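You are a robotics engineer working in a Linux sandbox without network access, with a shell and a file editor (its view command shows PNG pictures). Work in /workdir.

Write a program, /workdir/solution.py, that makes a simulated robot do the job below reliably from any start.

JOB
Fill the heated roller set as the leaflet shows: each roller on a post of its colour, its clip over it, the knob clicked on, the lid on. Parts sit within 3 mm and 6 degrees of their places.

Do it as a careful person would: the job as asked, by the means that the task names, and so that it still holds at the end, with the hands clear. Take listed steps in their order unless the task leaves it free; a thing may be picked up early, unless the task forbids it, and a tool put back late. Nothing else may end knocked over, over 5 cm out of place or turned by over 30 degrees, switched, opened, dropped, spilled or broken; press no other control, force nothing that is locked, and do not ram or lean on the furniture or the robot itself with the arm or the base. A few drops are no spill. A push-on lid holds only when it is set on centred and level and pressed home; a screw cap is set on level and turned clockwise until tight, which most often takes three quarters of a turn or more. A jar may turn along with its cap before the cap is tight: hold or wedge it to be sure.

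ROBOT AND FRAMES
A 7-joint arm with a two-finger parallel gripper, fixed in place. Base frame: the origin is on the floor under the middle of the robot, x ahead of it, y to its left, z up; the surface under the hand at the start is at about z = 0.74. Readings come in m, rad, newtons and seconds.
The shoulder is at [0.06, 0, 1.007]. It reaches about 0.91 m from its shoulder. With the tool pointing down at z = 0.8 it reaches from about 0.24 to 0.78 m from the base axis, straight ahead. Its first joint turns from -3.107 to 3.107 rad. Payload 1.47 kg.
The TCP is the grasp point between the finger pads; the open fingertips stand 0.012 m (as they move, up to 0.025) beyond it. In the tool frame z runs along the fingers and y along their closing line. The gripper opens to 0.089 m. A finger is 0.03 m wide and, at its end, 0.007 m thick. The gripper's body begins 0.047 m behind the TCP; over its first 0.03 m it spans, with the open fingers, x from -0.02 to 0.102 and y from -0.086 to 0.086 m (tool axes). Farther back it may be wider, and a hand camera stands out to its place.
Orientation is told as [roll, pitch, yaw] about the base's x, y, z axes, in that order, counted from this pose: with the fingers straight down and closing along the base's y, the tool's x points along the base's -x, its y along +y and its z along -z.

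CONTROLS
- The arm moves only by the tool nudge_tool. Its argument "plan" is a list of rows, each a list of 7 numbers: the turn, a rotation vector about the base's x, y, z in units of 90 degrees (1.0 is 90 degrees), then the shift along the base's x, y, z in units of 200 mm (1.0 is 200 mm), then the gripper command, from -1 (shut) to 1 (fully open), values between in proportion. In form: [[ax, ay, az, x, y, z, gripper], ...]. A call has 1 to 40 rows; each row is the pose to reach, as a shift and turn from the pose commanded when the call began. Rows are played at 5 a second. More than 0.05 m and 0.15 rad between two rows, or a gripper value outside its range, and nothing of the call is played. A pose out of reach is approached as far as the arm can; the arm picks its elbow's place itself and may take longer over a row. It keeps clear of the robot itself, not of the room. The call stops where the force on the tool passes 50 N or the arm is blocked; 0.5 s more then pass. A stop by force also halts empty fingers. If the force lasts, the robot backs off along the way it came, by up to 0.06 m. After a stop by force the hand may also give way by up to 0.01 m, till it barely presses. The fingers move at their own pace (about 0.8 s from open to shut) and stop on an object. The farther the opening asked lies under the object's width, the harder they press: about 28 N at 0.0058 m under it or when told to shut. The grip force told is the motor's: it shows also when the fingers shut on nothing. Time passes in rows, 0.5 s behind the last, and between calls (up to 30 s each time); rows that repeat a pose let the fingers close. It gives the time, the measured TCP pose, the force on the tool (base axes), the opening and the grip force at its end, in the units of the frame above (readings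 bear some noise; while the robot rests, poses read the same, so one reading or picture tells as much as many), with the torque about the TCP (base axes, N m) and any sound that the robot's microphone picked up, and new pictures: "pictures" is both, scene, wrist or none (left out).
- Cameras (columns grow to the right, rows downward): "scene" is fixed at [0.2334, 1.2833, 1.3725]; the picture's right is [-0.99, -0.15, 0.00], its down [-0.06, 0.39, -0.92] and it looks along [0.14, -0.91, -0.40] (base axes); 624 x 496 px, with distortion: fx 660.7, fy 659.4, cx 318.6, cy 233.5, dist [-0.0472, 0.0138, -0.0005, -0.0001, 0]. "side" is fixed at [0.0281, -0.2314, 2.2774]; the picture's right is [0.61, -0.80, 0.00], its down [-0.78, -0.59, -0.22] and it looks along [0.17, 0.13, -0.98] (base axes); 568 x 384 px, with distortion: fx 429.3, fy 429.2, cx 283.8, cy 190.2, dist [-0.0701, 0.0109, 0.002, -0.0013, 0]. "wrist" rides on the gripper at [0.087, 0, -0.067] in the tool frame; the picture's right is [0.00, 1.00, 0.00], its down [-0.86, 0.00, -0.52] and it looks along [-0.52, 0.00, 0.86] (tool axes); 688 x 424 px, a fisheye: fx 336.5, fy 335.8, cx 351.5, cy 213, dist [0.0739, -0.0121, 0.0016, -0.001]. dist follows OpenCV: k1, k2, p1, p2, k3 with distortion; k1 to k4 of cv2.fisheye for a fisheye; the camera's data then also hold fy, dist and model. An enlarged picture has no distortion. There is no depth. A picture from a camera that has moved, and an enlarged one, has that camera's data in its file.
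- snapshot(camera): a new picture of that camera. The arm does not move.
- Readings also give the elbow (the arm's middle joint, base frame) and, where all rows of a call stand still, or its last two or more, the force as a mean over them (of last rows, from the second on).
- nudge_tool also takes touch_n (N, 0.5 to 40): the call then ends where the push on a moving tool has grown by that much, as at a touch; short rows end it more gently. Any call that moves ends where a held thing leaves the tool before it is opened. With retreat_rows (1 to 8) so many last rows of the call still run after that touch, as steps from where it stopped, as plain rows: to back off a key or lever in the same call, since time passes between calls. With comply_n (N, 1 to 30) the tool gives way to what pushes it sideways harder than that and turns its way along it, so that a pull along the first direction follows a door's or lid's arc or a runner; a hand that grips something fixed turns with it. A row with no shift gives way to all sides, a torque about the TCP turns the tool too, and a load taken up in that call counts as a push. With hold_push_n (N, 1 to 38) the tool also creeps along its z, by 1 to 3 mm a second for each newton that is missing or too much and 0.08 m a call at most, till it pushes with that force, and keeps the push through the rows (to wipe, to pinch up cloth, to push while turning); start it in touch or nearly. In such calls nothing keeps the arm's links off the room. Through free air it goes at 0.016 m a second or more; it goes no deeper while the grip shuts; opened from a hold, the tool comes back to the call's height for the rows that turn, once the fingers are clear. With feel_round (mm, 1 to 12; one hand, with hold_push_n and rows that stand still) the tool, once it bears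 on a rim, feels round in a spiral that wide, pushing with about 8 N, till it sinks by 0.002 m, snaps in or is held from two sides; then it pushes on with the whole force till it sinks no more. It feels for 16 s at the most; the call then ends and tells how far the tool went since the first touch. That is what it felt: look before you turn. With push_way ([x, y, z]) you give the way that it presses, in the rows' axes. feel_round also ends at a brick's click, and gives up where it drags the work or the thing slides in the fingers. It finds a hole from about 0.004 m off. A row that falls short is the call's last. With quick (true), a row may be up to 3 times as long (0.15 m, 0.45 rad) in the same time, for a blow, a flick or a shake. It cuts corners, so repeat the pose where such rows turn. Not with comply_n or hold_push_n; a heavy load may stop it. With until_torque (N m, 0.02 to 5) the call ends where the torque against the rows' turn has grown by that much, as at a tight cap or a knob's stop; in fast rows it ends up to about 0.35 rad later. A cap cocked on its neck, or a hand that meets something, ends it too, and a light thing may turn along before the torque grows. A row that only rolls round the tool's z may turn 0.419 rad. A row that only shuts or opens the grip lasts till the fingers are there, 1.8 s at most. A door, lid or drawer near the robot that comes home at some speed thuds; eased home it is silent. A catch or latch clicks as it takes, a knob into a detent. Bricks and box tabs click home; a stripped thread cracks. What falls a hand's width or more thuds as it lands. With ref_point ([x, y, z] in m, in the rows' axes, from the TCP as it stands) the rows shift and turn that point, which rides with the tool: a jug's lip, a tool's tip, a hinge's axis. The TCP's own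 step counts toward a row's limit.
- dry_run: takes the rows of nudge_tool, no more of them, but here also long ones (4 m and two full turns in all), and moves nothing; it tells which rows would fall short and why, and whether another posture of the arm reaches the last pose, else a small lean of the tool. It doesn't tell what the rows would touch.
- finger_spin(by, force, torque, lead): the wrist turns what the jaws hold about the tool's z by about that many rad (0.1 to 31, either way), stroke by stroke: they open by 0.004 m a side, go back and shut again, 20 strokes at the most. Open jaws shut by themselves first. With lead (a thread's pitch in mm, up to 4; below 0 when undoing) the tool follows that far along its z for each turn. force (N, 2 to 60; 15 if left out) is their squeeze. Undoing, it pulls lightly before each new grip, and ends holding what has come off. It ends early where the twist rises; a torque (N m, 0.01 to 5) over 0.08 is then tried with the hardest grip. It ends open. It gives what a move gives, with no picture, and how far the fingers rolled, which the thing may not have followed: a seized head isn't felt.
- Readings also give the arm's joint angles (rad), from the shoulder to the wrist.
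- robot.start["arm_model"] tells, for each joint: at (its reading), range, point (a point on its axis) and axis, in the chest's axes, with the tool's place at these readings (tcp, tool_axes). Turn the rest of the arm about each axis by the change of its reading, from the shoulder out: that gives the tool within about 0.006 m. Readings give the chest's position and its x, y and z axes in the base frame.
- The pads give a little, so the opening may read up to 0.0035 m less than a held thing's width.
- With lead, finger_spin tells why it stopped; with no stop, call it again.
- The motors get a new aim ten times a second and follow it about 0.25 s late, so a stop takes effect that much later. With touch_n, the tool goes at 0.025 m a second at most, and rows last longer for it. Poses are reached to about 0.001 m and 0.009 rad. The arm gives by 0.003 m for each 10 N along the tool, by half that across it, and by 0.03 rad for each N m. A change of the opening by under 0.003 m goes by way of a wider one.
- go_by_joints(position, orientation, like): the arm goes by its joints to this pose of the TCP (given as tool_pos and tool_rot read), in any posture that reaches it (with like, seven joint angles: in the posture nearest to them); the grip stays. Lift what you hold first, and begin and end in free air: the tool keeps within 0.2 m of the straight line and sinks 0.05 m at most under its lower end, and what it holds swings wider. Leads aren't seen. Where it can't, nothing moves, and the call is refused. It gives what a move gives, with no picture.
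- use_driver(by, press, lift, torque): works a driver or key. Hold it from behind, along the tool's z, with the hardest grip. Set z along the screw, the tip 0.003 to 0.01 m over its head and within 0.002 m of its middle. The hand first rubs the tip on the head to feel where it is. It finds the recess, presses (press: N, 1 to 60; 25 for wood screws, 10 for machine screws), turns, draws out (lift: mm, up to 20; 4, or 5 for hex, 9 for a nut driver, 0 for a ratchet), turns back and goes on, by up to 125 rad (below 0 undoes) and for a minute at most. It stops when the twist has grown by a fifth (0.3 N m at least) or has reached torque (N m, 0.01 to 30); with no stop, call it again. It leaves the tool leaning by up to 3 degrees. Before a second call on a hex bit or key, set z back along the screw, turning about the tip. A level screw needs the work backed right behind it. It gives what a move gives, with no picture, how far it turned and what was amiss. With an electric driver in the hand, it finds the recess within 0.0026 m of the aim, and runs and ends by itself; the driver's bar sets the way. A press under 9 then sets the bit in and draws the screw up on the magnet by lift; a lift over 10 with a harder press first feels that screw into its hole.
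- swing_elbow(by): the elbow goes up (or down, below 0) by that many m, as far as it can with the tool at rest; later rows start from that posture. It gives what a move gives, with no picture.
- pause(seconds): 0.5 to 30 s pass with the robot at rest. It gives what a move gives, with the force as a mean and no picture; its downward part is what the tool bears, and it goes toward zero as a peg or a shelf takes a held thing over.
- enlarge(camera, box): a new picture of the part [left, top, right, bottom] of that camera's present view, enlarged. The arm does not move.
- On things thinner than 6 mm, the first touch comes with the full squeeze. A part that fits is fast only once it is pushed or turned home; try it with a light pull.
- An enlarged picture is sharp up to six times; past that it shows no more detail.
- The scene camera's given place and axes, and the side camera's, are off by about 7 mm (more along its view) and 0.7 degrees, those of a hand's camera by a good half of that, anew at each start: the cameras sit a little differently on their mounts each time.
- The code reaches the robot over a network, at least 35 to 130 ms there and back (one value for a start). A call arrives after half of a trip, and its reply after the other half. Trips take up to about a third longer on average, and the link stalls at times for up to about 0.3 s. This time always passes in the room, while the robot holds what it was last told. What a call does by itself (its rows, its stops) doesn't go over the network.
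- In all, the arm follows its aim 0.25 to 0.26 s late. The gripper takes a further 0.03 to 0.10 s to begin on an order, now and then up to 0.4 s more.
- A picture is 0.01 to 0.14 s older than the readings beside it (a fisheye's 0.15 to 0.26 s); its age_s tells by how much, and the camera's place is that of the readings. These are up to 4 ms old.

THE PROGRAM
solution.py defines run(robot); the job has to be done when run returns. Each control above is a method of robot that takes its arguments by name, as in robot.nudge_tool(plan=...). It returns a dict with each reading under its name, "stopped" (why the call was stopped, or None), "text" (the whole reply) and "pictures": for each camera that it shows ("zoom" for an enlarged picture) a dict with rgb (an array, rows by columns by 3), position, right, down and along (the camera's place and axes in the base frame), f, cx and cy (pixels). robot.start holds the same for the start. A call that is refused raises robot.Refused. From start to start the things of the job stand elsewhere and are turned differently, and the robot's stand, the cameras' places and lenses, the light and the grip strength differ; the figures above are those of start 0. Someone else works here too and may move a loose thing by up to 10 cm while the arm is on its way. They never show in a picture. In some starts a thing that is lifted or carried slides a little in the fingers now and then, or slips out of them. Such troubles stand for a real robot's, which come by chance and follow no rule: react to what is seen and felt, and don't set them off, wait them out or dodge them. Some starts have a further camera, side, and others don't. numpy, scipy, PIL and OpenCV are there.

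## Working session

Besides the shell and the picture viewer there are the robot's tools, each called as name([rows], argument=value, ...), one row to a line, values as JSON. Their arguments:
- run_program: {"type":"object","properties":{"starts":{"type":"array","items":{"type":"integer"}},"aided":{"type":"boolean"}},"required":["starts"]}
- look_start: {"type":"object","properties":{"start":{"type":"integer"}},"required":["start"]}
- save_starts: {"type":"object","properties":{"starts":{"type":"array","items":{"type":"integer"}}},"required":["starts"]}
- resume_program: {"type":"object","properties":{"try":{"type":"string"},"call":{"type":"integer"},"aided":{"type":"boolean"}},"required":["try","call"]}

Start 0 reads:
time: 0.0
tool_pos: [0.235, -0.2839, 1.0922]
tool_rot: [0.0, 0.0, 0.0]
wrist_force: [-0.3, -0.6, 0.4]
moment: [-0.02, -0.01, -0.01]
grip_width: 0.089
finger_force: 0.0
joint angles: [-0.97, -0.487, -0.037, 2.142, -0.017, 1.487, 2.14]
elbow: [0.0091, 0.0742, 1.2924]
chest position: [-0.0001, -0.0001, 1.007]
chest axes: [[1.0, 0.0004, 0.0], [-0.0004, 1.0, 0.0], [0.0, 0.0, 1.0]]
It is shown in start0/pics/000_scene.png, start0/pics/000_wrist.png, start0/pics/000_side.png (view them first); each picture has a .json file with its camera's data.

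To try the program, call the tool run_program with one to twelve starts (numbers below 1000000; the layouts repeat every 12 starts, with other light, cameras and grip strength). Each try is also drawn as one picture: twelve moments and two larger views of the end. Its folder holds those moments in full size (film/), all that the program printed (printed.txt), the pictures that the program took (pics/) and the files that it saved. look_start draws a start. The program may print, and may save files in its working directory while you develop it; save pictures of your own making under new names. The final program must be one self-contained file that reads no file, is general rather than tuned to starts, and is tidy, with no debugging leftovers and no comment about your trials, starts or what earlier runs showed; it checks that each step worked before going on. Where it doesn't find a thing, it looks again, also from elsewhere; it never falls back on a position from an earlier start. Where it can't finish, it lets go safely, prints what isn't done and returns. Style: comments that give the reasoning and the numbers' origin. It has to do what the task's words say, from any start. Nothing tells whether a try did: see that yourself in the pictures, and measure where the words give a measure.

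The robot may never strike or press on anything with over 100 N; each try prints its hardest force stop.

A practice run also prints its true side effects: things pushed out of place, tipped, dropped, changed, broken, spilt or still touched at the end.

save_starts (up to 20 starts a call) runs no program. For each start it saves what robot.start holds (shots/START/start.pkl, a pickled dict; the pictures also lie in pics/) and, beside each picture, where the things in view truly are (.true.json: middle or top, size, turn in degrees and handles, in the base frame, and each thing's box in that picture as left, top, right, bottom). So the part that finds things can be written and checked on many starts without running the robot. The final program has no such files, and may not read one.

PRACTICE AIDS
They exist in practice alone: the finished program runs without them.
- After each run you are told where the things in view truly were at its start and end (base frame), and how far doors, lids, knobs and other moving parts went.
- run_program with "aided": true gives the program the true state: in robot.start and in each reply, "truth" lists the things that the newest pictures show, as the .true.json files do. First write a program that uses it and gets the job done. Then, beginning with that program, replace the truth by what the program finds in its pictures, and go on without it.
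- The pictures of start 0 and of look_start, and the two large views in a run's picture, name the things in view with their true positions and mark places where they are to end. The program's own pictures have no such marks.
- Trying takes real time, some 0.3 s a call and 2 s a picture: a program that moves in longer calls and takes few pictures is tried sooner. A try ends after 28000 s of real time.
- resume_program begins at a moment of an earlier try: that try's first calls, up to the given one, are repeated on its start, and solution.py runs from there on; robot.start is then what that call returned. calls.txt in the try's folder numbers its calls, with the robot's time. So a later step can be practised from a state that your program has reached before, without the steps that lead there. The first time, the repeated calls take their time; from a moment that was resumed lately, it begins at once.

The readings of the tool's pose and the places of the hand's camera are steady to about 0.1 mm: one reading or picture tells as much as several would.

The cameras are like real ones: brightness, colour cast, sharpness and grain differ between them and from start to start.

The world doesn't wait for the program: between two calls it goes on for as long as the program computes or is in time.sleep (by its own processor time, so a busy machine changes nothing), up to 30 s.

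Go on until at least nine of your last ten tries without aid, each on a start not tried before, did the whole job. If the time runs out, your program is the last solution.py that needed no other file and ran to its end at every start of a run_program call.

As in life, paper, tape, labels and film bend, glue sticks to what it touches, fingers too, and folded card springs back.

```bash
cd /workdir; ls -laR . | head -50; cat start0/pics/*.json; nproc; free -g; python -V
```

```text
.:
total 16
drwxr-xr-x  4 agent agent 4096 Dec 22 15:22 .
drwxr-xr-x 22 root  root  4096 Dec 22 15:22 ..
drwxr-xr-x  2 agent agent 4096 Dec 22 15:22 pics
drwxr-xr-x  3 agent agent 4096 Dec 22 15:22 start0

./pics:
total 8
drwxr-xr-x 2 agent agent 4096 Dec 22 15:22 .
drwxr-xr-x 4 agent agent 4096 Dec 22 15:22 ..

./start0:
total 12
drwxr-xr-x 3 agent agent 4096 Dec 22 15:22 .
drwxr-xr-x 4 agent agent 4096 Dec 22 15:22 ..
drwxr-xr-x 2 agent agent 4096 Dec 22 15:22 pics

./start0/pics:
total 1016
drwxr-xr-x 2 agent agent   4096 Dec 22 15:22 .
drwxr-xr-x 3 agent agent   4096 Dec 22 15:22 ..
-rw-r--r-- 1 agent agent    279 Jan  1  1970 000_scene.json
-rw-r--r-- 1 agent agent 377083 Jan  1  1970 000_scene.png
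-rw-r--r-- 1 agent agent    276 Jan  1  1970 000_side.json
-rw-r--r-- 1 agent agent 282205 Jan  1  1970 000_side.png
-rw-r--r-- 1 agent agent    272 Jan  1  1970 000_wrist.json
-rw-r--r-- 1 agent agent 353822 Jan  1  1970 000_wrist.png
{"position": [0.2334, 1.2833, 1.3725], "right": [-0.9881, -0.1539, 0.0], "down": [-0.0615, 0.3949, -0.9167], "along": [0.1411, -0.9057, -0.3997], "f": 660.7, "cx": 318.6, "cy": 233.5, "fy": 659.4, "dist": [-0.0472, 0.0138, -0.0005, -0.0001, 0], "model": "radial", "age_s": 0.119}{"position": [0.0281, -0.2314, 2.2774], "right": [0.6057, -0.7957, 0.0], "down": [-0.7769, -0.5913, -0.2162], "along": [0.1721, 0.131, -0.9763], "f": 429.3, "cx": 283.8, "cy": 190.2, "fy": 429.2, "dist": [-0.0701, 0.0109, 0.002, -0.0013, 0], "model": "radial", "age_s": 0.069}{"position": [0.147, -0.2839, 1.1594], "right": [-0.0019, 1.0, -0.0004], "down": [0.8567, 0.0018, 0.5157], "along": [0.5157, 0.0007, -0.8567], "f": 336.5, "cx": 351.5, "cy": 213.0, "fy": 335.8, "dist": [0.0739, -0.0121, 0.0016, -0.001], "model": "fisheye", "age_s": 0.208}2
               total        used        free      shared  buff/cache   available
Mem:               3           0           3           0           0           3
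Swap:              0           0           0
Python 3.13.15
```

View /workdir/start0/pics/000_scene.png

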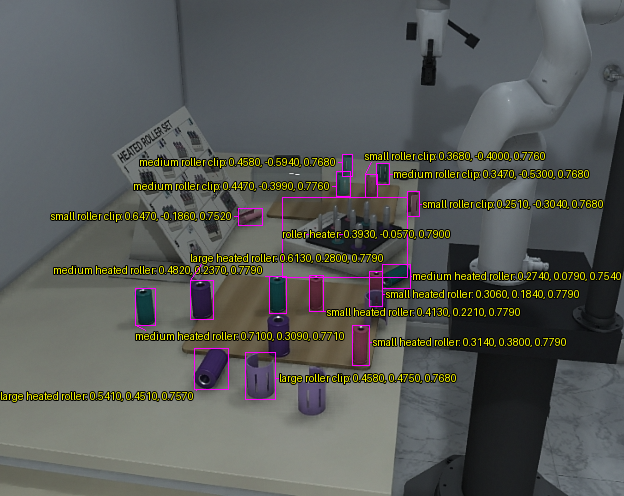

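View /workdir/start0/pics/000_wrist.png

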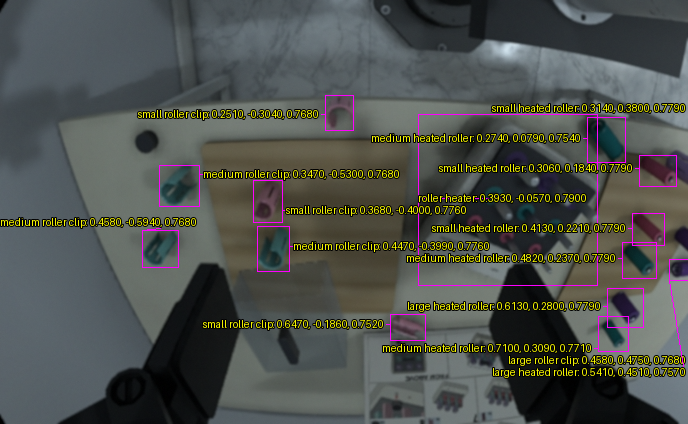

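View /workdir/start0/pics/000_side.png

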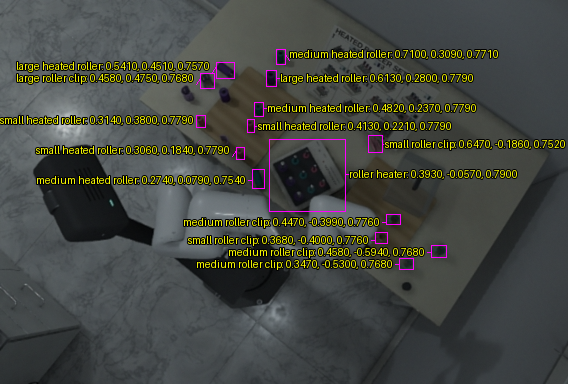

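save_starts(starts=[0,1,2,3,4,5,6,7,8,9,10,11])

```text
shots/0: start.pkl, pics/000_scene.true.json, pics/000_wrist.true.json, pics/000_side.true.json
shots/1: start.pkl, pics/000_scene.true.json, pics/000_wrist.true.json, pics/000_side.true.json
shots/2: start.pkl, pics/000_scene.true.json, pics/000_wrist.true.json, pics/000_side.true.json
shots/3: start.pkl, pics/000_scene.true.json, pics/000_wrist.true.json, pics/000_side.true.json
shots/4: start.pkl, pics/000_scene.true.json, pics/000_wrist.true.json, pics/000_side.true.json
shots/5: start.pkl, pics/000_scene.true.json, pics/000_wrist.true.json, pics/000_side.true.json
shots/6: start.pkl, pics/000_scene.true.json, pics/000_wrist.true.json, pics/000_side.true.json
shots/7: start.pkl, pics/000_scene.true.json, pics/000_wrist.true.json, pics/000_side.true.json
shots/8: start.pkl, pics/000_scene.true.json, pics/000_wrist.true.json, pics/000_side.true.json
shots/9: start.pkl, pics/000_scene.true.json, pics/000_wrist.true.json, pics/000_side.true.json
shots/10: start.pkl, pics/000_scene.true.json, pics/000_wrist.true.json, pics/000_side.true.json
shots/11: start.pkl, pics/000_scene.true.json, pics/000_wrist.true.json, pics/000_side.true.json
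```

look_start(start=1)

```text
time: 0.0
tool_pos: [0.4276, -0.1454, 1.013]
tool_rot: [0.0, 0.0, 0.0]
wrist_force: [-0.4, -0.8, 0.1]
moment: [0.02, -0.02, -0.03]
grip_width: 0.0888
finger_force: 0.1
joint angles: [-0.728, -0.291, 0.312, 2.192, 0.094, 1.229, 2.683]
elbow: [0.0457, 0.0373, 1.2998]
chest position: [-0.0001, 0.0002, 1.007]
chest axes: [[1.0, 0.0, 0.0], [0.0, 1.0, 0.0], [0.0, 0.0, 1.0]]
pictures: runs/002_start1/pics/000_scene.png, runs/002_start1/pics/000_wrist.png, runs/002_start1/pics/000_side.png
```

```bash
cd /workdir; ls -R shots/0; for c in scene wrist side; do echo $c; cat shots/0/pics/000_$c.true.json; echo; done; python -c "
import pickle
d=pickle.load(open('shots/0/start.pkl','rb'))
for k,v in d.items():
    if k=='pictures':
        for c,p in v.items(): print(c,{a:(b if a!='rgb' else b.shape) for a,b in p.items()})
    else: print(k,v)
"; pip list 2>/dev/null
```

```text
shots/0:
pics
start.pkl

shots/0/pics:
000_scene.json
000_scene.png
000_scene.true.json
000_side.json
000_side.png
000_side.true.json
000_wrist.json
000_wrist.png
000_wrist.true.json
scene
{"time_s": 0.0, "things": [{"name": "roller heater", "centre": [0.393, -0.057, 0.79], "size": [0.204, 0.214, 0.101], "yaw": 65.0, "tilt": 0, "foot_top_z": [0.74, 0.841], "box": [282, 197, 407, 277]}, {"name": "small heated roller", "centre": [0.314, 0.38, 0.779], "size": [0.024, 0.024, 0.062], "yaw": -59.0, "tilt": 0, "foot_top_z": [0.748, 0.81], "box": [352, 325, 369, 365]}, {"name": "small roller clip", "centre": [0.251, -0.304, 0.768], "size": [0.029, 0.024, 0.056], "yaw": 120.0, "tilt": 0, "foot_top_z": [0.74, 0.796], "box": [407, 191, 419, 216]}, {"name": "small heated roller", "centre": [0.413, 0.221, 0.779], "size": [0.024, 0.024, 0.062], "yaw": -169.0, "tilt": 0, "foot_top_z": [0.748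, 0.81], "box": [309, 275, 323, 311]}, {"name": "small roller clip", "centre": [0.368, -0.4, 0.776], "size": [0.029, 0.024, 0.056], "yaw": -19.0, "tilt": 0, "foot_top_z": [0.748, 0.804], "box": [365, 174, 377, 197]}, {"name": "small heated roller", "centre": [0.306, 0.184, 0.779], "size": [0.024, 0.024, 0.062], "yaw": 97.0, "tilt": 0, "foot_top_z": [0.748, 0.81], "box": [369, 271, 382, 306]}, {"name": "small roller clip", "centre": [0.647, -0.186, 0.752], "size": [0.029, 0.024, 0.056], "yaw": -30.0, "tilt": 90, "foot_top_z": [0.74, 0.764], "box": [238, 208, 262, 225]}, {"name": "medium heated roller", "centre": [0.71, 0.309, 0.771], "size": [0.03, 0.03, 0.062], "yaw": -179.0, "tilt": 0, "foot_top_z": [0.74, 0.802], "box": [135, 288, 155, 325]}, {"name": "medium roller clip", "centre": [0.447, -0.399, 0.776], "size": [0.035, 0.029, 0.056], "yaw": -48.0, "tilt": 0, "foot_top_z": [0.748, 0.804], "box": [336, 171, 350, 196]}, {"name": "medium heated roller", "centre": [0.274, 0.079, 0.754], "size": [0.03, 0.03, 0.062], "yaw": -35.0, "tilt": 90, "foot_top_z": [0.736, 0.773], "box": [382, 264, 410, 288]}, {"name": "medium roller clip", "centre": [0.458, -0.594, 0.768], "size": [0.035, 0.029, 0.056], "yaw": -84.0, "tilt": 0, "foot_top_z": [0.74, 0.796], "box": [342, 154, 352, 176]}, {"name": "medium heated roller", "centre": [0.482, 0.237, 0.779], "size": [0.03, 0.03, 0.062], "yaw": 17.0, "tilt": 0, "foot_top_z": [0.748, 0.81], "box": [269, 276, 286, 313]}, {"name": "medium roller clip", "centre": [0.347, -0.53, 0.768], "size": [0.035, 0.029, 0.056], "yaw": -176.0, "tilt": 0, "foot_top_z": [0.74, 0.796], "box": [376, 163, 389, 184]}, {"name": "large heated roller", "centre": [0.613, 0.28, 0.779], "size": [0.036, 0.036, 0.062], "yaw": 70.0, "tilt": 0, "foot_top_z": [0.748, 0.81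], "box": [190, 280, 213, 319]}, {"name": "large roller clip", "centre": [0.458, 0.475, 0.768], "size": [0.041, 0.034, 0.056], "yaw": -28.0, "tilt": 0, "foot_top_z": [0.74, 0.796], "box": [245, 352, 275, 399]}, {"name": "large heated roller", "centre": [0.541, 0.451, 0.757], "size": [0.036, 0.036, 0.062], "yaw": 179.0, "tilt": 90, "foot_top_z": [0.735, 0.779], "box": [194, 348, 228, 389]}]}
wrist
{"time_s": 0.0, "things": [{"name": "roller heater", "centre": [0.393, -0.057, 0.79], "size": [0.204, 0.214, 0.101], "yaw": 65.0, "tilt": 0, "foot_top_z": [0.74, 0.841], "box": [418, 114, 597, 285]}, {"name": "small heated roller", "centre": [0.314, 0.38, 0.779], "size": [0.024, 0.024, 0.062], "yaw": -59.0, "tilt": 0, "foot_top_z": [0.748, 0.81], "box": [704, 167, 736, 195]}, {"name": "small roller clip", "centre": [0.251, -0.304, 0.768], "size": [0.029, 0.024, 0.056], "yaw": 120.0, "tilt": 0, "foot_top_z": [0.74, 0.796], "box": [325, 95, 353, 130]}, {"name": "small heated roller", "centre": [0.413, 0.221, 0.779], "size": [0.024, 0.024, 0.062], "yaw": -169.0, "tilt": 0, "foot_top_z": [0.748, 0.81], "box": [632, 213, 664, 245]}, {"name": "small roller clip", "centre": [0.368, -0.4, 0.776], "size": [0.029, 0.024, 0.056], "yaw": -19.0, "tilt": 0, "foot_top_z": [0.748, 0.804], "box": [253, 180, 282, 222]}, {"name": "small heated roller", "centre": [0.306, 0.184, 0.779], "size": [0.024, 0.024, 0.062], "yaw": 97.0, "tilt": 0, "foot_top_z": [0.748, 0.81], "box": [639, 155, 676, 186]}, {"name": "small roller clip", "centre": [0.647, -0.186, 0.752], "size": [0.029, 0.024, 0.056], "yaw": -30.0, "tilt": 90, "foot_top_z": [0.74, 0.764], "box": [390, 314, 425, 340]}, {"name": "medium heated roller", "centre": [0.71, 0.309, 0.771], "size": [0.03, 0.03, 0.062], "yaw": -179.0, "tilt": 0, "foot_top_z":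 [0.74, 0.802], "box": [598, 316, 628, 351]}, {"name": "medium roller clip", "centre": [0.447, -0.399, 0.776], "size": [0.035, 0.029, 0.056], "yaw": -48.0, "tilt": 0, "foot_top_z": [0.748, 0.804], "box": [257, 226, 289, 271]}, {"name": "medium heated roller", "centre": [0.274, 0.079, 0.754], "size": [0.03, 0.03, 0.062], "yaw": -35.0, "tilt": 90, "foot_top_z": [0.736, 0.773], "box": [587, 117, 625, 162]}, {"name": "medium roller clip", "centre": [0.458, -0.594, 0.768], "size": [0.035, 0.029, 0.056], "yaw": -84.0, "tilt": 0, "foot_top_z": [0.74, 0.796], "box": [142, 230, 178, 267]}, {"name": "medium heated roller", "centre": [0.482, 0.237, 0.779], "size": [0.03, 0.03, 0.062], "yaw": 17.0, "tilt": 0, "foot_top_z": [0.748, 0.81], "box": [622, 242, 656, 278]}, {"name": "medium roller clip", "centre": [0.347, -0.53, 0.768], "size": [0.035, 0.029, 0.056], "yaw": -176.0, "tilt": 0, "foot_top_z": [0.74, 0.796], "box": [159, 165, 199, 206]}, {"name": "large heated roller", "centre": [0.613, 0.28, 0.779], "size": [0.036, 0.036, 0.062], "yaw": 70.0, "tilt": 0, "foot_top_z": [0.748, 0.81], "box": [607, 288, 643, 327]}, {"name": "large roller clip", "centre": [0.458, 0.475, 0.768], "size": [0.041, 0.034, 0.056], "yaw": -28.0, "tilt": 0, "foot_top_z": [0.74, 0.796], "box": [699, 224, 725, 258]}, {"name": "large heated roller", "centre": [0.541, 0.451, 0.757], "size": [0.036, 0.036, 0.062], "yaw": 179.0, "tilt": 90, "foot_top_z": [0.735, 0.779], "box": [669, 259, 698, 280]}]}
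side
{"time_s": 0.0, "things": [{"name": "roller heater", "centre": [0.393, -0.057, 0.79], "size": [0.204, 0.214, 0.101], "yaw": 65.0, "tilt": 0, "foot_top_z": [0.74, 0.841], "box": [269, 139, 345, 211]}, {"name": "small heated roller", "centre": [0.314, 0.38, 0.779], "size": [0.024, 0.024, 0.062], "yaw": -59.0, "tilt": 0, "foot_top_z": [0.748, 0.81], "box": [196, 115, 205, 127]}, {"name": "small roller clip", "centre": [0.251, -0.304, 0.768], "size": [0.029, 0.024, 0.056], "yaw": 120.0, "tilt": 0, "foot_top_z": [0.74, 0.796]}, {"name": "small heated roller", "centre": [0.413, 0.221, 0.779], "size": [0.024, 0.024, 0.062], "yaw": -169.0, "tilt": 0, "foot_top_z": [0.748, 0.81], "box": [247, 119, 254, 132]}, {"name": "small roller clip", "centre": [0.368, -0.4, 0.776], "size": [0.029, 0.024, 0.056], "yaw": -19.0, "tilt": 0, "foot_top_z": [0.748, 0.804], "box": [375, 232, 387, 243]}, {"name": "small heated roller", "centre": [0.306, 0.184, 0.779], "size": [0.024, 0.024, 0.062], "yaw": 97.0, "tilt": 0, "foot_top_z": [0.748, 0.81], "box": [236, 147, 244, 159]}, {"name": "small roller clip", "centre": [0.647, -0.186, 0.752], "size": [0.029, 0.024, 0.056], "yaw": -30.0, "tilt": 90, "foot_top_z": [0.74, 0.764], "box": [368, 135, 382, 152]}, {"name": "medium heated roller", "centre": [0.71, 0.309, 0.771], "size": [0.03, 0.03, 0.062], "yaw": -179.0, "tilt": 0, "foot_top_z": [0.74, 0.802], "box": [276, 49, 285, 64]}, {"name": "medium roller clip", "centre": [0.447, -0.399, 0.776], "size": [0.035, 0.029, 0.056], "yaw": -48.0, "tilt": 0, "foot_top_z": [0.748, 0.804], "box": [386, 214, 400, 224]}, {"name": "medium heated roller", "centre": [0.274, 0.079, 0.754], "size": [0.03, 0.03, 0.062], "yaw": -35.0, "tilt": 90, "foot_top_z": [0.736, 0.773], "box": [252, 169, 264, 188]}, {"name": "medium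 roller clip", "centre": [0.458, -0.594, 0.768], "size": [0.035, 0.029, 0.056], "yaw": -84.0, "tilt": 0, "foot_top_z": [0.74, 0.796], "box": [431, 245, 446, 257]}, {"name": "medium heated roller", "centre": [0.482, 0.237, 0.779], "size": [0.03, 0.03, 0.062], "yaw": 17.0, "tilt": 0, "foot_top_z": [0.748, 0.81], "box": [254, 102, 263, 116]}, {"name": "medium roller clip", "centre": [0.347, -0.53, 0.768], "size": [0.035, 0.029, 0.056], "yaw": -176.0, "tilt": 0, "foot_top_z": [0.74, 0.796], "box": [399, 258, 413, 269]}, {"name": "large heated roller", "centre": [0.613, 0.28, 0.779], "size": [0.036, 0.036, 0.062], "yaw": 70.0, "tilt": 0, "foot_top_z": [0.748, 0.81], "box": [266, 70, 276, 86]}, {"name": "large roller clip", "centre": [0.458, 0.475, 0.768], "size": [0.041, 0.034, 0.056], "yaw": -28.0, "tilt": 0, "foot_top_z": [0.74, 0.796], "box": [200, 73, 214, 88]}, {"name": "large heated roller", "centre": [0.541, 0.451, 0.757], "size": [0.036, 0.036, 0.062], "yaw": 179.0, "tilt": 90, "foot_top_z": [0.735, 0.779], "box": [216, 62, 234, 78]}]}
stopped None
text time: 0.0
tool_pos: [0.235, -0.2839, 1.0922]
tool_rot: [0.0, 0.0, 0.0]
wrist_force: [-0.3, -0.6, 0.4]
moment: [-0.02, -0.01, -0.01]
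grip_width: 0.089
finger_force: 0.0
joint angles: [-0.97, -0.487, -0.037, 2.142, -0.017, 1.487, 2.14]
elbow: [0.0091, 0.0742, 1.2924]
chest position: [-0.0001, -0.0001, 1.007]
chest axes: [[1.0, 0.0004, 0.0], [-0.0004, 1.0, 0.0], [0.0, 0.0, 1.0]]
time 0.0
tool_pos [0.235, -0.2839, 1.0922]
tool_rot [0.0, 0.0, 0.0]
wrist_force [-0.3, -0.6, 0.4]
moment [-0.02, -0.01, -0.01]
grip_width 0.089
finger_force 0.0
joint angles [-0.97, -0.487, -0.037, 2.142, -0.017, 1.487, 2.14]
elbow [0.0091, 0.0742, 1.2924]
chest position [-0.0001, -0.0001, 1.007]
chest axes [[1.0, 0.0004, 0.0], [-0.0004, 1.0, 0.0], [0.0, 0.0, 1.0]]
scene {'position': array([0.2334, 1.2833, 1.3725]), 'right': array([-0.9881, -0.1539,  0.    ]), 'down': array([-0.0615,  0.3949, -0.9167]), 'along': array([ 0.1411, -0.9057, -0.3997]), 'f': 660.7, 'cx': 318.6, 'cy': 233.5, 'fy': 659.4, 'dist': array([-0.0472,  0.0138, -0.0005, -0.0001,  0.    ]), 'model': 'radial', 'age_s': 0.119, 'rgb': (496, 624, 3)}
wrist {'position': array([ 0.147 , -0.2839,  1.1594]), 'right': array([-1.9e-03,  1.0e+00, -4.0e-04]), 'down': array([0.8567, 0.0018, 0.5157]), 'along': array([ 5.157e-01,  7.000e-04, -8.567e-01]), 'f': 336.5, 'cx': 351.5, 'cy': 213.0, 'fy': 335.8, 'dist': array([ 0.0739, -0.0121,  0.0016, -0.001 ]), 'model': 'fisheye', 'age_s': 0.208, 'rgb': (424, 688, 3)}
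side {'position': array([ 0.0281, -0.2314,  2.2774]), 'right': array([ 0.6057, -0.7957,  0.    ]), 'down': array([-0.7769, -0.5913, -0.2162]), 'along': array([ 0.1721,  0.131 , -0.9763]), 'f': 429.3, 'cx': 283.8, 'cy': 190.2, 'fy': 429.2, 'dist': array([-0.0701,  0.0109,  0.002 , -0.0013,  0.    ]), 'model': 'radial', 'age_s': 0.069, 'rgb': (384, 568, 3)}
arm_model {'at': [-0.97075, -0.4866, -0.03595, 2.14082, -0.01676, 1.48702, 2.14012], 'range': [[-3.05433, 3.05433], [-2.02458, 2.05949], [-3.05433, 3.05433], [-0.05236, 3.15905], [-3.05433, 3.05433], [-1.65806, 3.10669], [-3.05433, 3.05433]], 'point': [[0.06, 0.0, 0.0], [0.06, 0.0, 0.0], [-0.0174, 0.1131, 0.259], [0.0073, 0.0737, 0.2835], [0.1938, -0.2198, 0.3321], [0.1938, -0.2198, 0.3321], [0.2347, -0.2838, 0.2351]], 'axis': [[0.0, 0.0, 1.0], [0.8253, 0.5647, 0.0], [-0.264, 0.3859, 0.884], [0.8427, 0.5381, 0.0168], [0.5375, -0.8391, -0.0837], [0.8421, 0.5394, 0.0], [0.0, 0.0, -1.0]], 'slides': [False, False, False, False, False, False, False], 'tcp': [0.2347, -0.2838, 0.0853], 'tool_axes': [[-1.0, -0.0004, 0.0], [-0.0004, 1.0, 0.0], [0.0, 0.0, -1.0]]}
```

View /workdir/runs/002_start1/pics/000_scene.png

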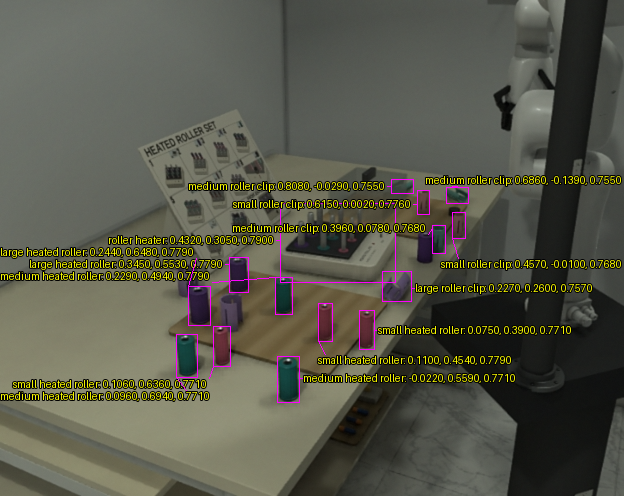

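View /workdir/runs/002_start1/pics/000_wrist.png

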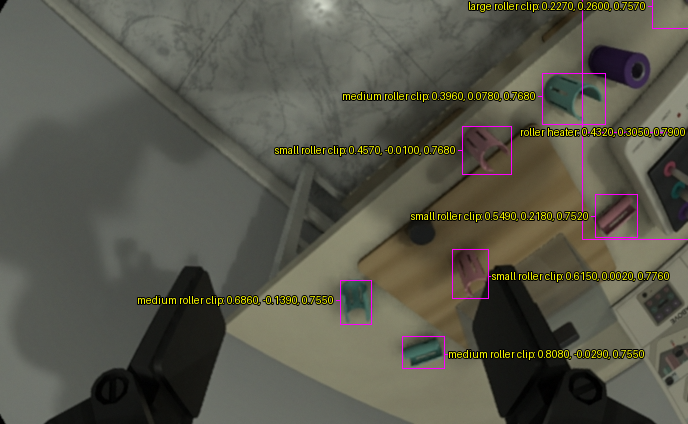

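```bash
cd /workdir; mkdir -p v; python -c "
import pickle, cv2, numpy as np, json
for cam in ['scene','wrist','side']:
  ims=[]
  for s in range(12):
    d=pickle.load(open(f'shots/{s}/start.pkl','rb'))
    p=d['pictures'].get(cam)
    if cam=='scene': print(s,d['tool_pos'],d['tool_rot'],d['chest position'],list(d['pictures']), p['position'],p['rgb'].shape, d['pictures']['wrist']['rgb'].shape, d['pictures']['wrist']['f'])
    im=p['rgb'][:,:,::-1].copy()
    cv2.putText(im,str(s),(10,30),0,1,(0,255,255),2)
    ims.append(im)
  for k in range(2):
    cv2.imwrite(f'v/{cam}{k}.png',np.vstack([np.hstack(ims[k*6+i*3:k*6+i*3+3]) for i in range(2)]))
for s in range(12):
  T={}
  for cam in ['scene','wrist','side']:
    for t in json.load(open(f'shots/{s}/pics/000_{cam}.true.json'))['things']:
      T[(t['name'],tuple(t['centre']))]=t
  print(s,len(T),[ (t['name'],t['centre'],t['size'],t['yaw'],t['tilt']) for t in T.values() if 'clip' not in t['name'] and 'heated roller' not in t['name']], [(t['name'][0]+t['name'].split()[-1][0],t['tilt']) for t in T.values() if t['tilt']])
"; python -c "import cv2, scipy, numpy; print(cv2.__version__, scipy.__version__, numpy.__version__)"; python -c "import torch"; python -c "import sklearn"; python -c "import numba"; which gcc cc g++; python -c "import mujoco"
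```

```text
0 [0.235, -0.2839, 1.0922] [0.0, 0.0, 0.0] [-0.0001, -0.0001, 1.007] ['scene', 'wrist', 'side'] [0.2334 1.2833 1.3725] (496, 624, 3) (424, 688, 3) 336.5
1 [0.4276, -0.1454, 1.013] [0.0, 0.0, 0.0] [-0.0001, 0.0002, 1.007] ['scene', 'wrist', 'side'] [-0.8288  0.7733  1.3582] (496, 624, 3) (424, 688, 3) 336.5
2 [0.3789, 0.0991, 1.0928] [0.0, 0.0, 0.0] [-0.0001, 0.0, 1.007] ['scene', 'wrist', 'side'] [0.1586 0.8561 1.2398] (496, 624, 3) (424, 688, 3) 336.5
3 [0.2389, 0.3518, 1.0432] [0.0, 0.0, 0.0] [0.0001, 0.0001, 1.0069] ['scene', 'wrist', 'side'] [-0.4898  0.4531  1.3149] (496, 624, 3) (424, 688, 3) 336.5
4 [0.4133, 0.3169, 1.0348] [0.0, 0.0, 0.0] [0.0, 0.0001, 1.007] ['scene', 'wrist', 'side'] [-0.7568  0.6475  1.4252] (496, 624, 3) (424, 688, 3) 336.5
5 [0.3918, -0.0021, 1.0455] [0.0, 0.0, 0.0] [0.0001, 0.0, 1.007] ['scene', 'wrist', 'side'] [-0.4079  0.7955  1.33  ] (496, 624, 3) (424, 688, 3) 336.5
6 [0.4202, -0.1082, 1.0328] [0.0, 0.0, 0.0] [-0.0, 0.0001, 1.0069] ['scene', 'wrist', 'side'] [-0.4495  0.7509  1.3071] (496, 624, 3) (424, 688, 3) 336.5
7 [0.3068, 0.3508, 1.0647] [0.0, 0.0, 0.0] [0.0001, 0.0, 1.0071] ['scene', 'wrist', 'side'] [-0.9946  0.6632  1.2169] (496, 624, 3) (424, 688, 3) 336.5
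8 [0.4414, -0.138, 1.0484] [0.0, 0.0, 0.0] [0.0, 0.0, 1.0069] ['scene', 'wrist', 'side'] [-0.9397  0.6474  1.2777] (496, 624, 3) (424, 688, 3) 336.5
9 [0.4714, -0.0354, 1.0394] [-0.002, -0.002, 0.0] [-0.0, -0.0001, 1.0069] ['scene', 'wrist', 'side'] [0.1773 0.779  1.2607] (496, 624, 3) (424, 688, 3) 336.5
10 [0.4381, -0.1486, 1.0306] [0.0, 0.0, 0.0] [-0.0, -0.0001, 1.0071] ['scene', 'wrist', 'side'] [-0.0136  0.8062  1.1104] (496, 624, 3) (424, 688, 3) 336.5
11 [0.4707, -0.0374, 1.0681] [0.0, 0.0, 0.0] [-0.0, 0.0001, 1.0072] ['scene', 'wrist', 'side'] [-1.1741  0.7935  1.3949] (496, 624, 3) (424, 688, 3) 336.5
0 16 [('roller heater', [0.393, -0.057, 0.79], [0.204, 0.214, 0.101], 65.0, 0)] [('sc', 90), ('mr', 90), ('lr', 90)]
1 16 [('roller heater', [0.432, 0.305, 0.79], [0.204, 0.214, 0.101], -38.0, 0)] [('sc', 90), ('mc', 90), ('mc', 90), ('lc', 90)]
2 16 [('roller heater', [0.493, -0.049, 0.79], [0.204, 0.214, 0.101], -91.0, 0)] [('sc', 90), ('mr', 90), ('mr', 46), ('lc', 44)]
3 16 [('roller heater', [0.523, 0.347, 0.79], [0.204, 0.214, 0.101], 36.0, 0)] [('sc', 90), ('mr', 90)]
4 16 [('roller heater', [0.521, 0.313, 0.79], [0.204, 0.214, 0.101], 42.0, 0)] []
5 16 [('roller heater', [0.411, 0.283, 0.79], [0.204, 0.214, 0.101], -131.0, 0)] [('sc', 90), ('lr', 90)]
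6 16 [('roller heater', [0.528, 0.394, 0.79], [0.204, 0.214, 0.101], -46.0, 0)] [('sr', 45), ('mc', 90), ('mc', 90)]
7 16 [('roller heater', [0.363, 0.266, 0.79], [0.204, 0.214, 0.101], -141.0, 0)] [('mc', 90)]
8 16 [('roller heater', [0.451, 0.359, 0.79], [0.204, 0.214, 0.101], 59.0, 0)] [('lc', 90)]
9 16 [('roller heater', [0.414, -0.155, 0.79], [0.204, 0.214, 0.101], -93.0, 0)] [('lc', 90)]
10 16 [('roller heater', [0.487, -0.1, 0.79], [0.204, 0.214, 0.101], -88.0, 0)] [('sc', 90)]
11 16 [('roller heater', [0.476, 0.266, 0.79], [0.204, 0.214, 0.101], -46.0, 0)] [('sc', 90), ('mc', 90), ('mr', 90)]
4.12.0 1.16.1 2.3.5Traceback (most recent call last):
  File "<string>", line 1, in <module>
    import torch
ModuleNotFoundError: No module named 'torch'
Traceback (most recent call last):
  File "<string>", line 1, in <module>
    import sklearn
ModuleNotFoundError: No module named 'sklearn'
Traceback (most recent call last):
  File "<string>", line 1, in <module>
    import numba
ModuleNotFoundError: No module named 'numba'
which: no gcc in (/usr/local/sbin:/usr/local/bin:/usr/sbin:/usr/bin:/sbin:/bin)
which: no cc in (/usr/local/sbin:/usr/local/bin:/usr/sbin:/usr/bin:/sbin:/bin)
which: no g++ in (/usr/local/sbin:/usr/local/bin:/usr/sbin:/usr/bin:/sbin:/bin)
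```

View /workdir/v/scene0.png

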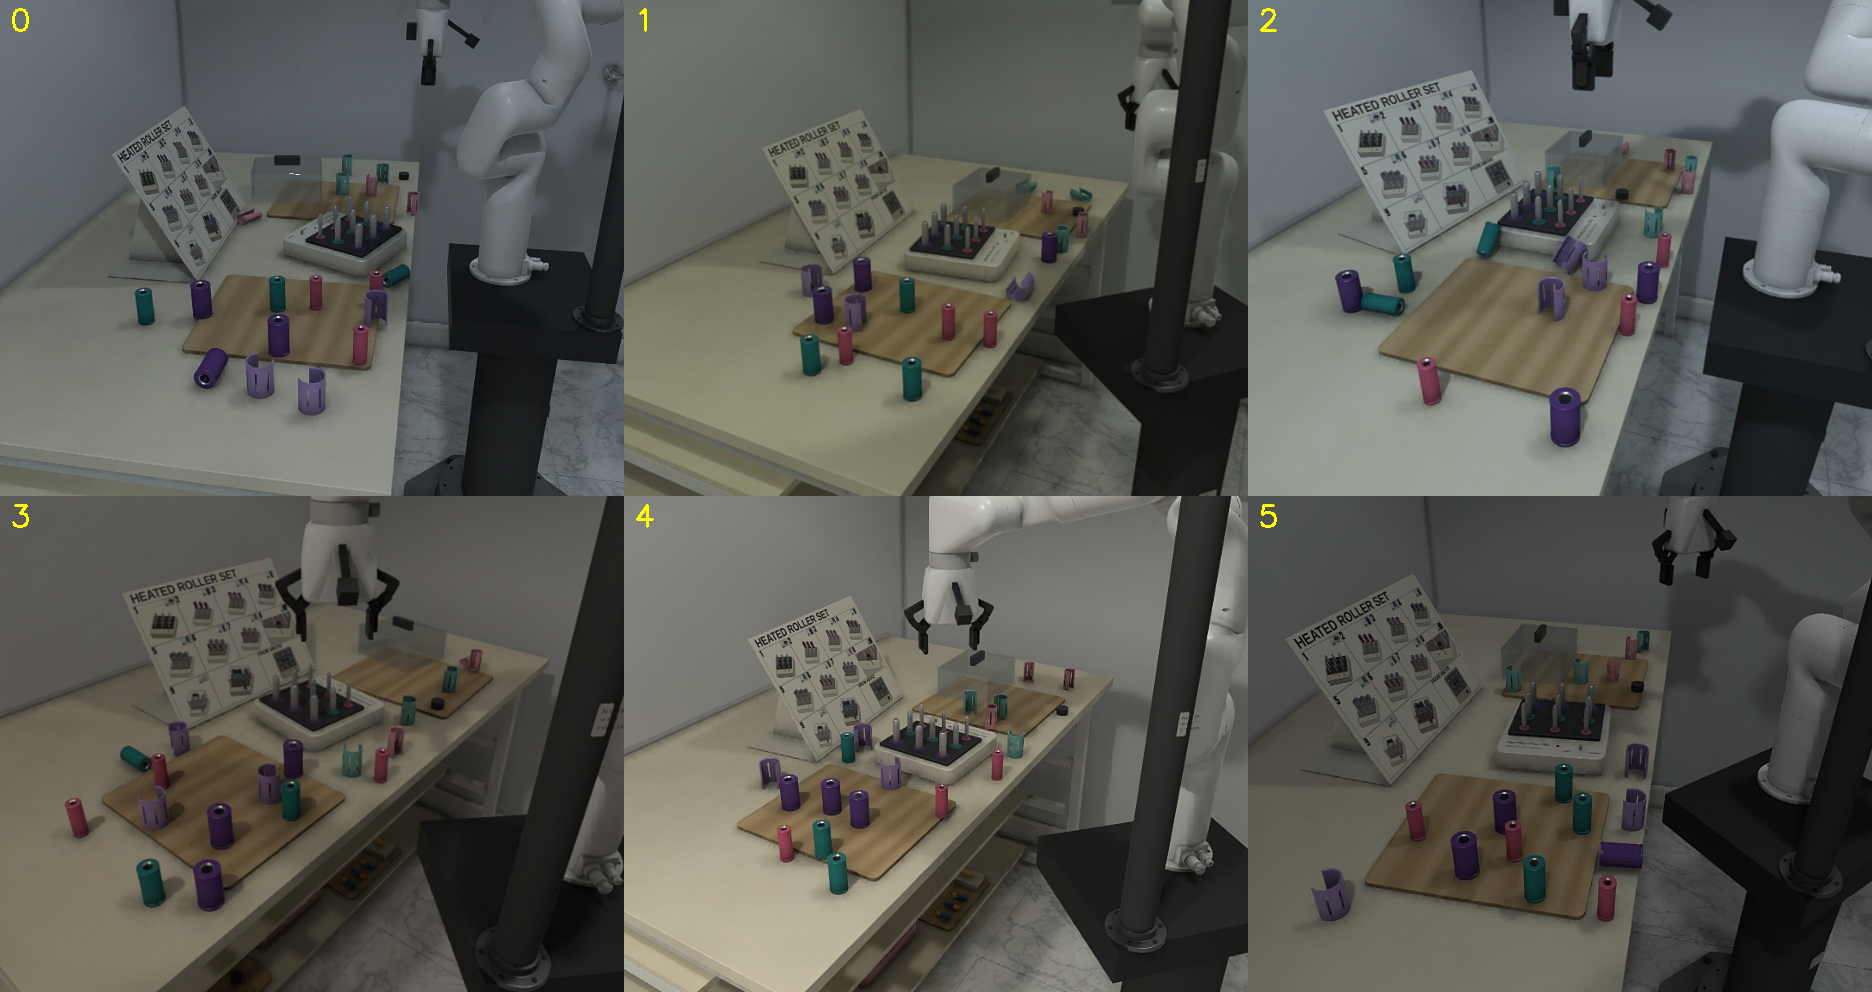

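View /workdir/v/scene1.png

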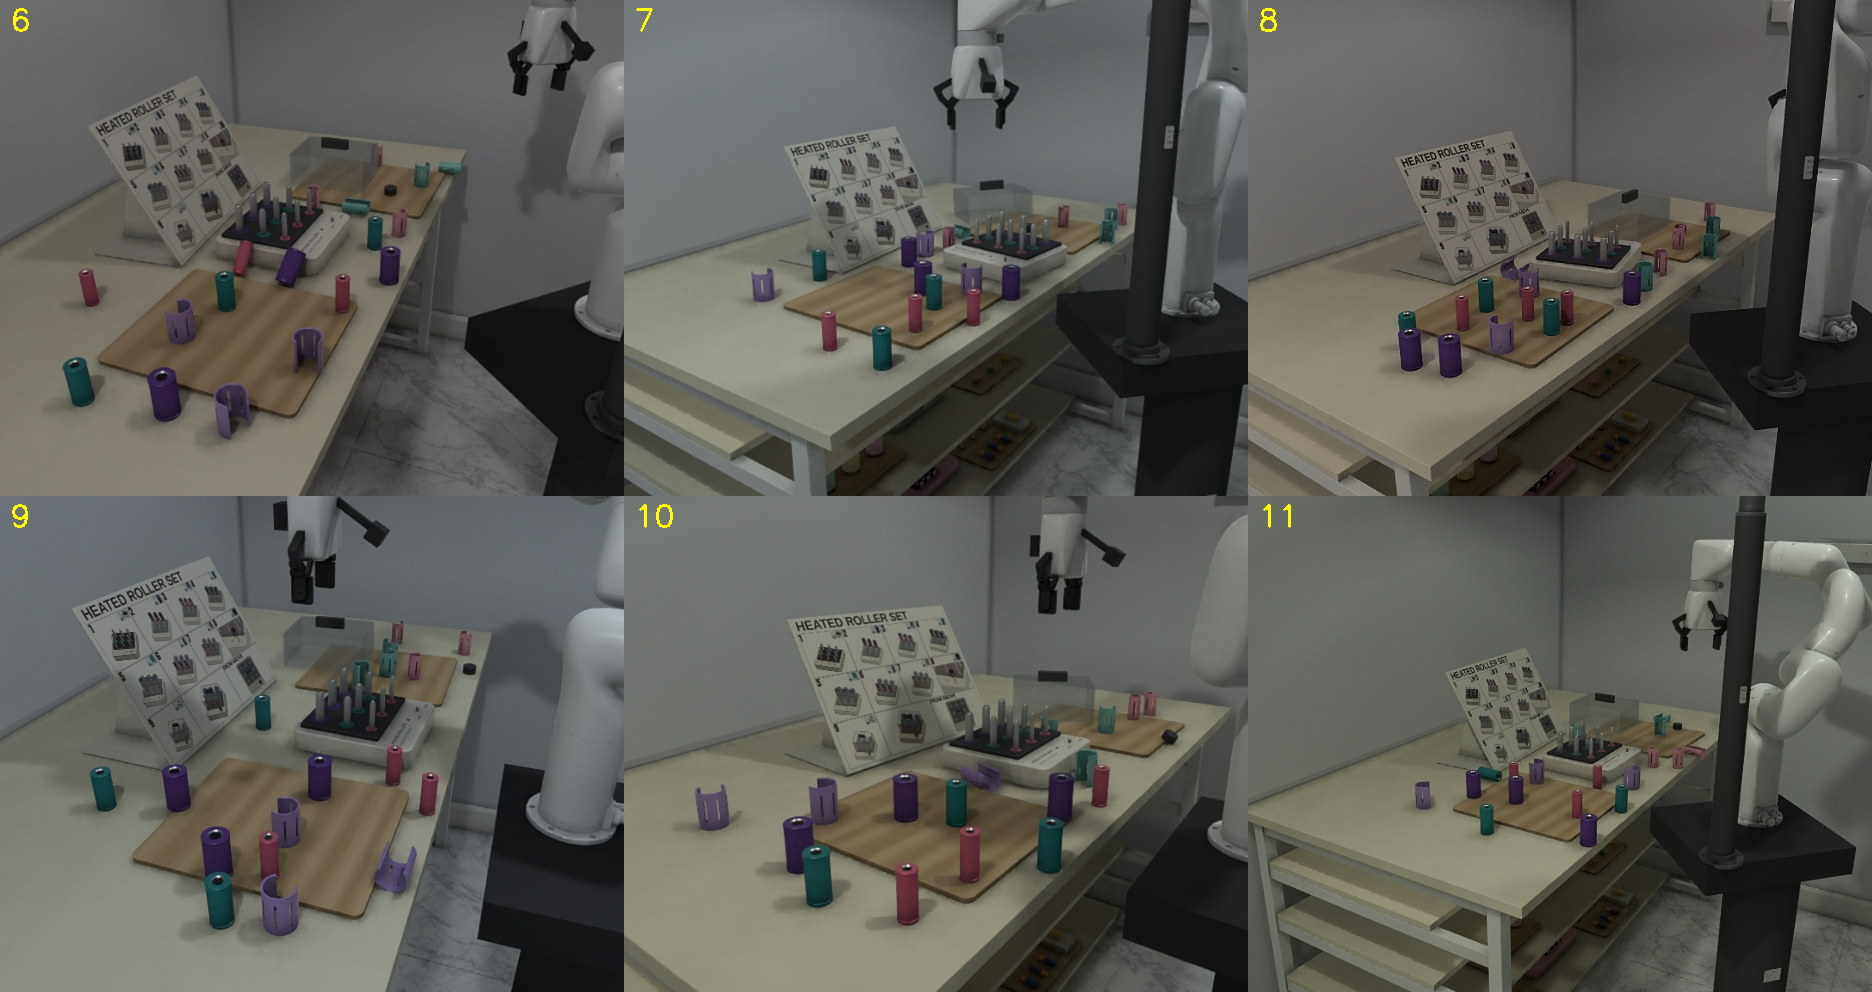

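```bash
cd /workdir; cat > solution.py <<'EOF'
import numpy as np, cv2, pickle
from scipy.spatial.transform import Rotation as Rot
R0=np.diag([-1.,1,-1])
def Rof(r): return Rot.from_euler('xyz',r['tool_rot']).as_matrix()@R0
class A:
    def __init__(s,robot):
        s.r=robot; s.last=robot.start; s.p=np.array(robot.start['tool_pos']); s.R=Rof(robot.start); s.g=1
    def go(s,p,R,g=None,pictures='none',**k):
        if g is not None: s.g=g
        d=np.array(p)-s.p; w=Rot.from_matrix(R@s.R.T).as_rotvec()
        n=int(max(np.linalg.norm(d)/0.04,np.linalg.norm(w)/0.14))+1
        plan=[[*(w*(i+1)/n/(np.pi/2)),*(d*(i+1)/n/0.2),s.g] for i in range(n)]
        plan+=plan[-1:]*2
        s.last=s.r.nudge_tool(plan=[[float(x) for x in r] for r in plan],pictures=pictures,**k)
        s.p=np.array(p,float); s.R=R
        print(s.last['text'])
        return s.last
def ori(yaw,pitch=0): return Rot.from_euler('xyz',[0,pitch,yaw]).as_matrix()@R0
def run(robot):
    a=A(robot)
    print(robot.start.get('truth'))
    r=robot.enlarge(camera='scene',box=[100,100,260,290]); print(r['text'], {k:v for k,v in r['pictures']['zoom'].items() if k!='rgb'}, r['pictures']['zoom']['rgb'].shape)
    r=robot.enlarge(camera='scene',box=[275,180,415,290])
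    r=robot.enlarge(camera='scene',box=[235,135,345,225])
    a.go([0.5,0.0,1.08],ori(0,-0.25),pictures='both')
    print(a.last.get('truth'))
    r=robot.enlarge(camera='wrist',box=[150,60,540,360]); print(r['text'], {k:v for k,v in r['pictures']['zoom'].items() if k!='rgb'}, r['pictures']['zoom']['rgb'].shape)
    a.go([0.42,-0.057,1.0],ori(0,0.4),pictures='both')
    r=robot.enlarge(camera='wrist',box=[180,40,510,340])
    a.go([0.37,-0.057,0.92],ori(0,0),pictures='both')
    r=robot.enlarge(camera='wrist',box=[180,40,510,340])
    a.go([0.35,-0.5,0.92],ori(0,0),pictures='both')
    print(a.last.get('truth'))
    a.go([0.56,-0.35,0.98],ori(0,0),pictures='both')
    print(a.last.get('truth'))
    a.go([0.42,0.42,0.98],ori(0,0))
    a.go([0.42,0.42,0.88],ori(0,0),pictures='both')
    r=robot.enlarge(camera='wrist',box=[180,40,510,340])
EOF
```

```text
(no output)
```

run_program(starts=[0], aided=true)

```text
start 0: the program ran to its end; ended at 19 s after 14 calls; force stops 0; side effects: none; picture: runs/003_start0/film.png
truly, at the start (base frame, m): roller heater middle [0.393, -0.057, 0.79], turned 65.0 degrees; small heated roller middle [0.314, 0.38, 0.779], turned -59.0 degrees; small roller clip middle [0.251, -0.304, 0.768], turned 120.0 degrees; small heated roller middle [0.413, 0.221, 0.779], turned -169.0 degrees; small roller clip middle [0.368, -0.4, 0.776], turned -19.0 degrees; small heated roller middle [0.306, 0.184, 0.779], turned 97.0 degrees; small roller clip middle [0.647, -0.186, 0.752], turned -30.0 degrees; medium heated roller middle [0.71, 0.309, 0.771], turned -179.0 degrees; medium roller clip middle [0.447, -0.399, 0.776], turned -48.0 degrees; medium heated roller middle [0.274, 0.079, 0.754], turned -35.0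 degrees; medium roller clip middle [0.458, -0.594, 0.768], turned -84.0 degrees; medium heated roller middle [0.482, 0.237, 0.779], turned 17.0 degrees; medium roller clip middle [0.347, -0.53, 0.768], turned -176.0 degrees; large heated roller middle [0.613, 0.28, 0.779], turned 70.0 degrees; large roller clip middle [0.458, 0.475, 0.768], turned -28.0 degrees; large heated roller middle [0.541, 0.451, 0.757], turned 179.0 degrees
truly, at the end (base frame, m): roller heater middle [0.393, -0.057, 0.79], turned 65.0 degrees; small heated roller middle [0.314, 0.38, 0.779], turned -59.0 degrees; small roller clip middle [0.251, -0.304, 0.768], turned 120.0 degrees; small heated roller middle [0.413, 0.221, 0.779], turned -169.0 degrees; small roller clip middle [0.368, -0.4, 0.776], turned -19.0 degrees; small heated roller middle [0.306, 0.184, 0.779], turned 97.0 degrees; small roller clip middle [0.647, -0.186, 0.752], turned -30.0 degrees; medium heated roller middle [0.71, 0.309, 0.771], turned -179.0 degrees; medium roller clip middle [0.447, -0.399, 0.776], turned -48.0 degrees; medium heated roller middle [0.274, 0.079, 0.754], turned -35.0 degrees; medium roller clip middle [0.458, -0.594, 0.768], turned -84.0 degrees; medium heated roller middle [0.482, 0.237, 0.779], turned 17.0 degrees; medium roller clip middle [0.347, -0.53, 0.768], turned -176.0 degrees; large heated roller middle [0.613, 0.28, 0.779], turned 70.0 degrees; large roller clip middle [0.458, 0.475, 0.768], turned -28.0 degrees; large heated roller middle [0.541, 0.451, 0.757], turned 179.0 degrees
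}, {'name': 'medium heated roller', 'centre': [0.71, 0.309, 0.771], 'size': [0.03, 0.03, 0.062], 'yaw': -179.0, 'tilt': 0, 'foot_top_z': [0.74, 0.802]}, {'name': 'medium roller clip', 'centre': [0.447, -0.399, 0.776], 'size': [0.035, 0.029, 0.056], 'yaw': -48.0, 'tilt': 0, 'foot_top_z': [0.748, 0.804]}, {'name': 'medium heated roller', 'centre': [0.274, 0.079, 0.754], 'size': [0.03, 0.03, 0.062], 'yaw': -35.0, 'tilt': 90, 'foot_top_z': [0.736, 0.773]}, {'name': 'medium roller clip', 'centre': [0.458, -0.594, 0.768], 'size': [0.035, 0.029, 0.056], 'yaw': -84.0, 'tilt': 0, 'foot_top_z': [0.74, 0.796]}, {'name': 'medium heated roller', 'centre': [0.482, 0.237, 0.779], 'size': [0.03, 0.03, 0.062], 'yaw': 17.0, 'tilt': 0, 'foot_top_z': [0.748, 0.81]}, {'name': 'medium roller clip', 'centre': [0.347, -0.53, 0.768], 'size': [0.035, 0.029, 0.056], 'yaw': -176.0, 'tilt': 0, 'foot_top_z': [0.74, 0.796]}, {'name': 'large heated roller', 'centre': [0.613, 0.28, 0.779], 'size': [0.036, 0.036, 0.062], 'yaw': 70.0, 'tilt': 0, 'foot_top_z': [0.748, 0.81]}, {'name': 'large roller clip', 'centre': [0.458, 0.475, 0.768], 'size': [0.041, 0.034, 0.056], 'yaw': -28.0, 'tilt': 0, 'foot_top_z': [0.74, 0.796]}, {'name': 'large heated roller', 'centre': [0.541, 0.451, 0.757], 'size': [0.036, 0.036, 0.062], 'yaw': 179.0, 'tilt': 90, 'foot_top_z': [0.735, 0.779]}]
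time: 17.6
tool_pos: [0.4327, 0.3462, 0.9798]
tool_rot: [0.0, -0.002, 0.005]
wrist_force: [-0.6, 0.6, -0.7]
moment: [0.0, 0.01, -0.02]
grip_width: 0.089
finger_force: 0.1
joint angles: [-1.52, -1.674, 0.892, 1.737, 1.567, 2.255, 3.056]
elbow: [0.0862, 0.2953, 1.0091]
out of reach, approached as far as the arm can: row 19 (row 19: joint 7 at its end (1 is at the shoulder); short by 0.037 m and 0.0 rad)
joints allow a turn about the tool's z of: [0.0, -6.109]
chest position: [-0.0001, -0.0001, 1.007]
chest axes: [[1.0, 0.0001, 0.0], [-0.0001, 1.0, 0.0], [0.0, 0.0, 1.0]]
time: 18.8
tool_pos: [0.4318, 0.3468, 0.9108]
tool_rot: [0.001, 0.002, 0.005]
wrist_force: [0.7, -0.5, 0.7]
moment: [0.0, 0.01, -0.04]
grip_width: 0.089
finger_force: 0.0
joint angles: [-1.368, -1.672, 1.112, 1.862, 1.538, 2.04, 3.063]
elbow: [0.0473, 0.2952, 0.9991]
out of reach, approached as far as the arm can: row 3 (row 3: joint 7 at its end (1 is at the shoulder); short by 0.033 m and 0.0 rad)
joints allow a turn about the tool's z of: [0.0, -6.109]
chest position: [-0.0001, -0.0001, 1.007]
chest axes: [[1.0, 0.0, 0.0], [0.0, 1.0, 0.0], [0.0, 0.0, 1.0]]
```

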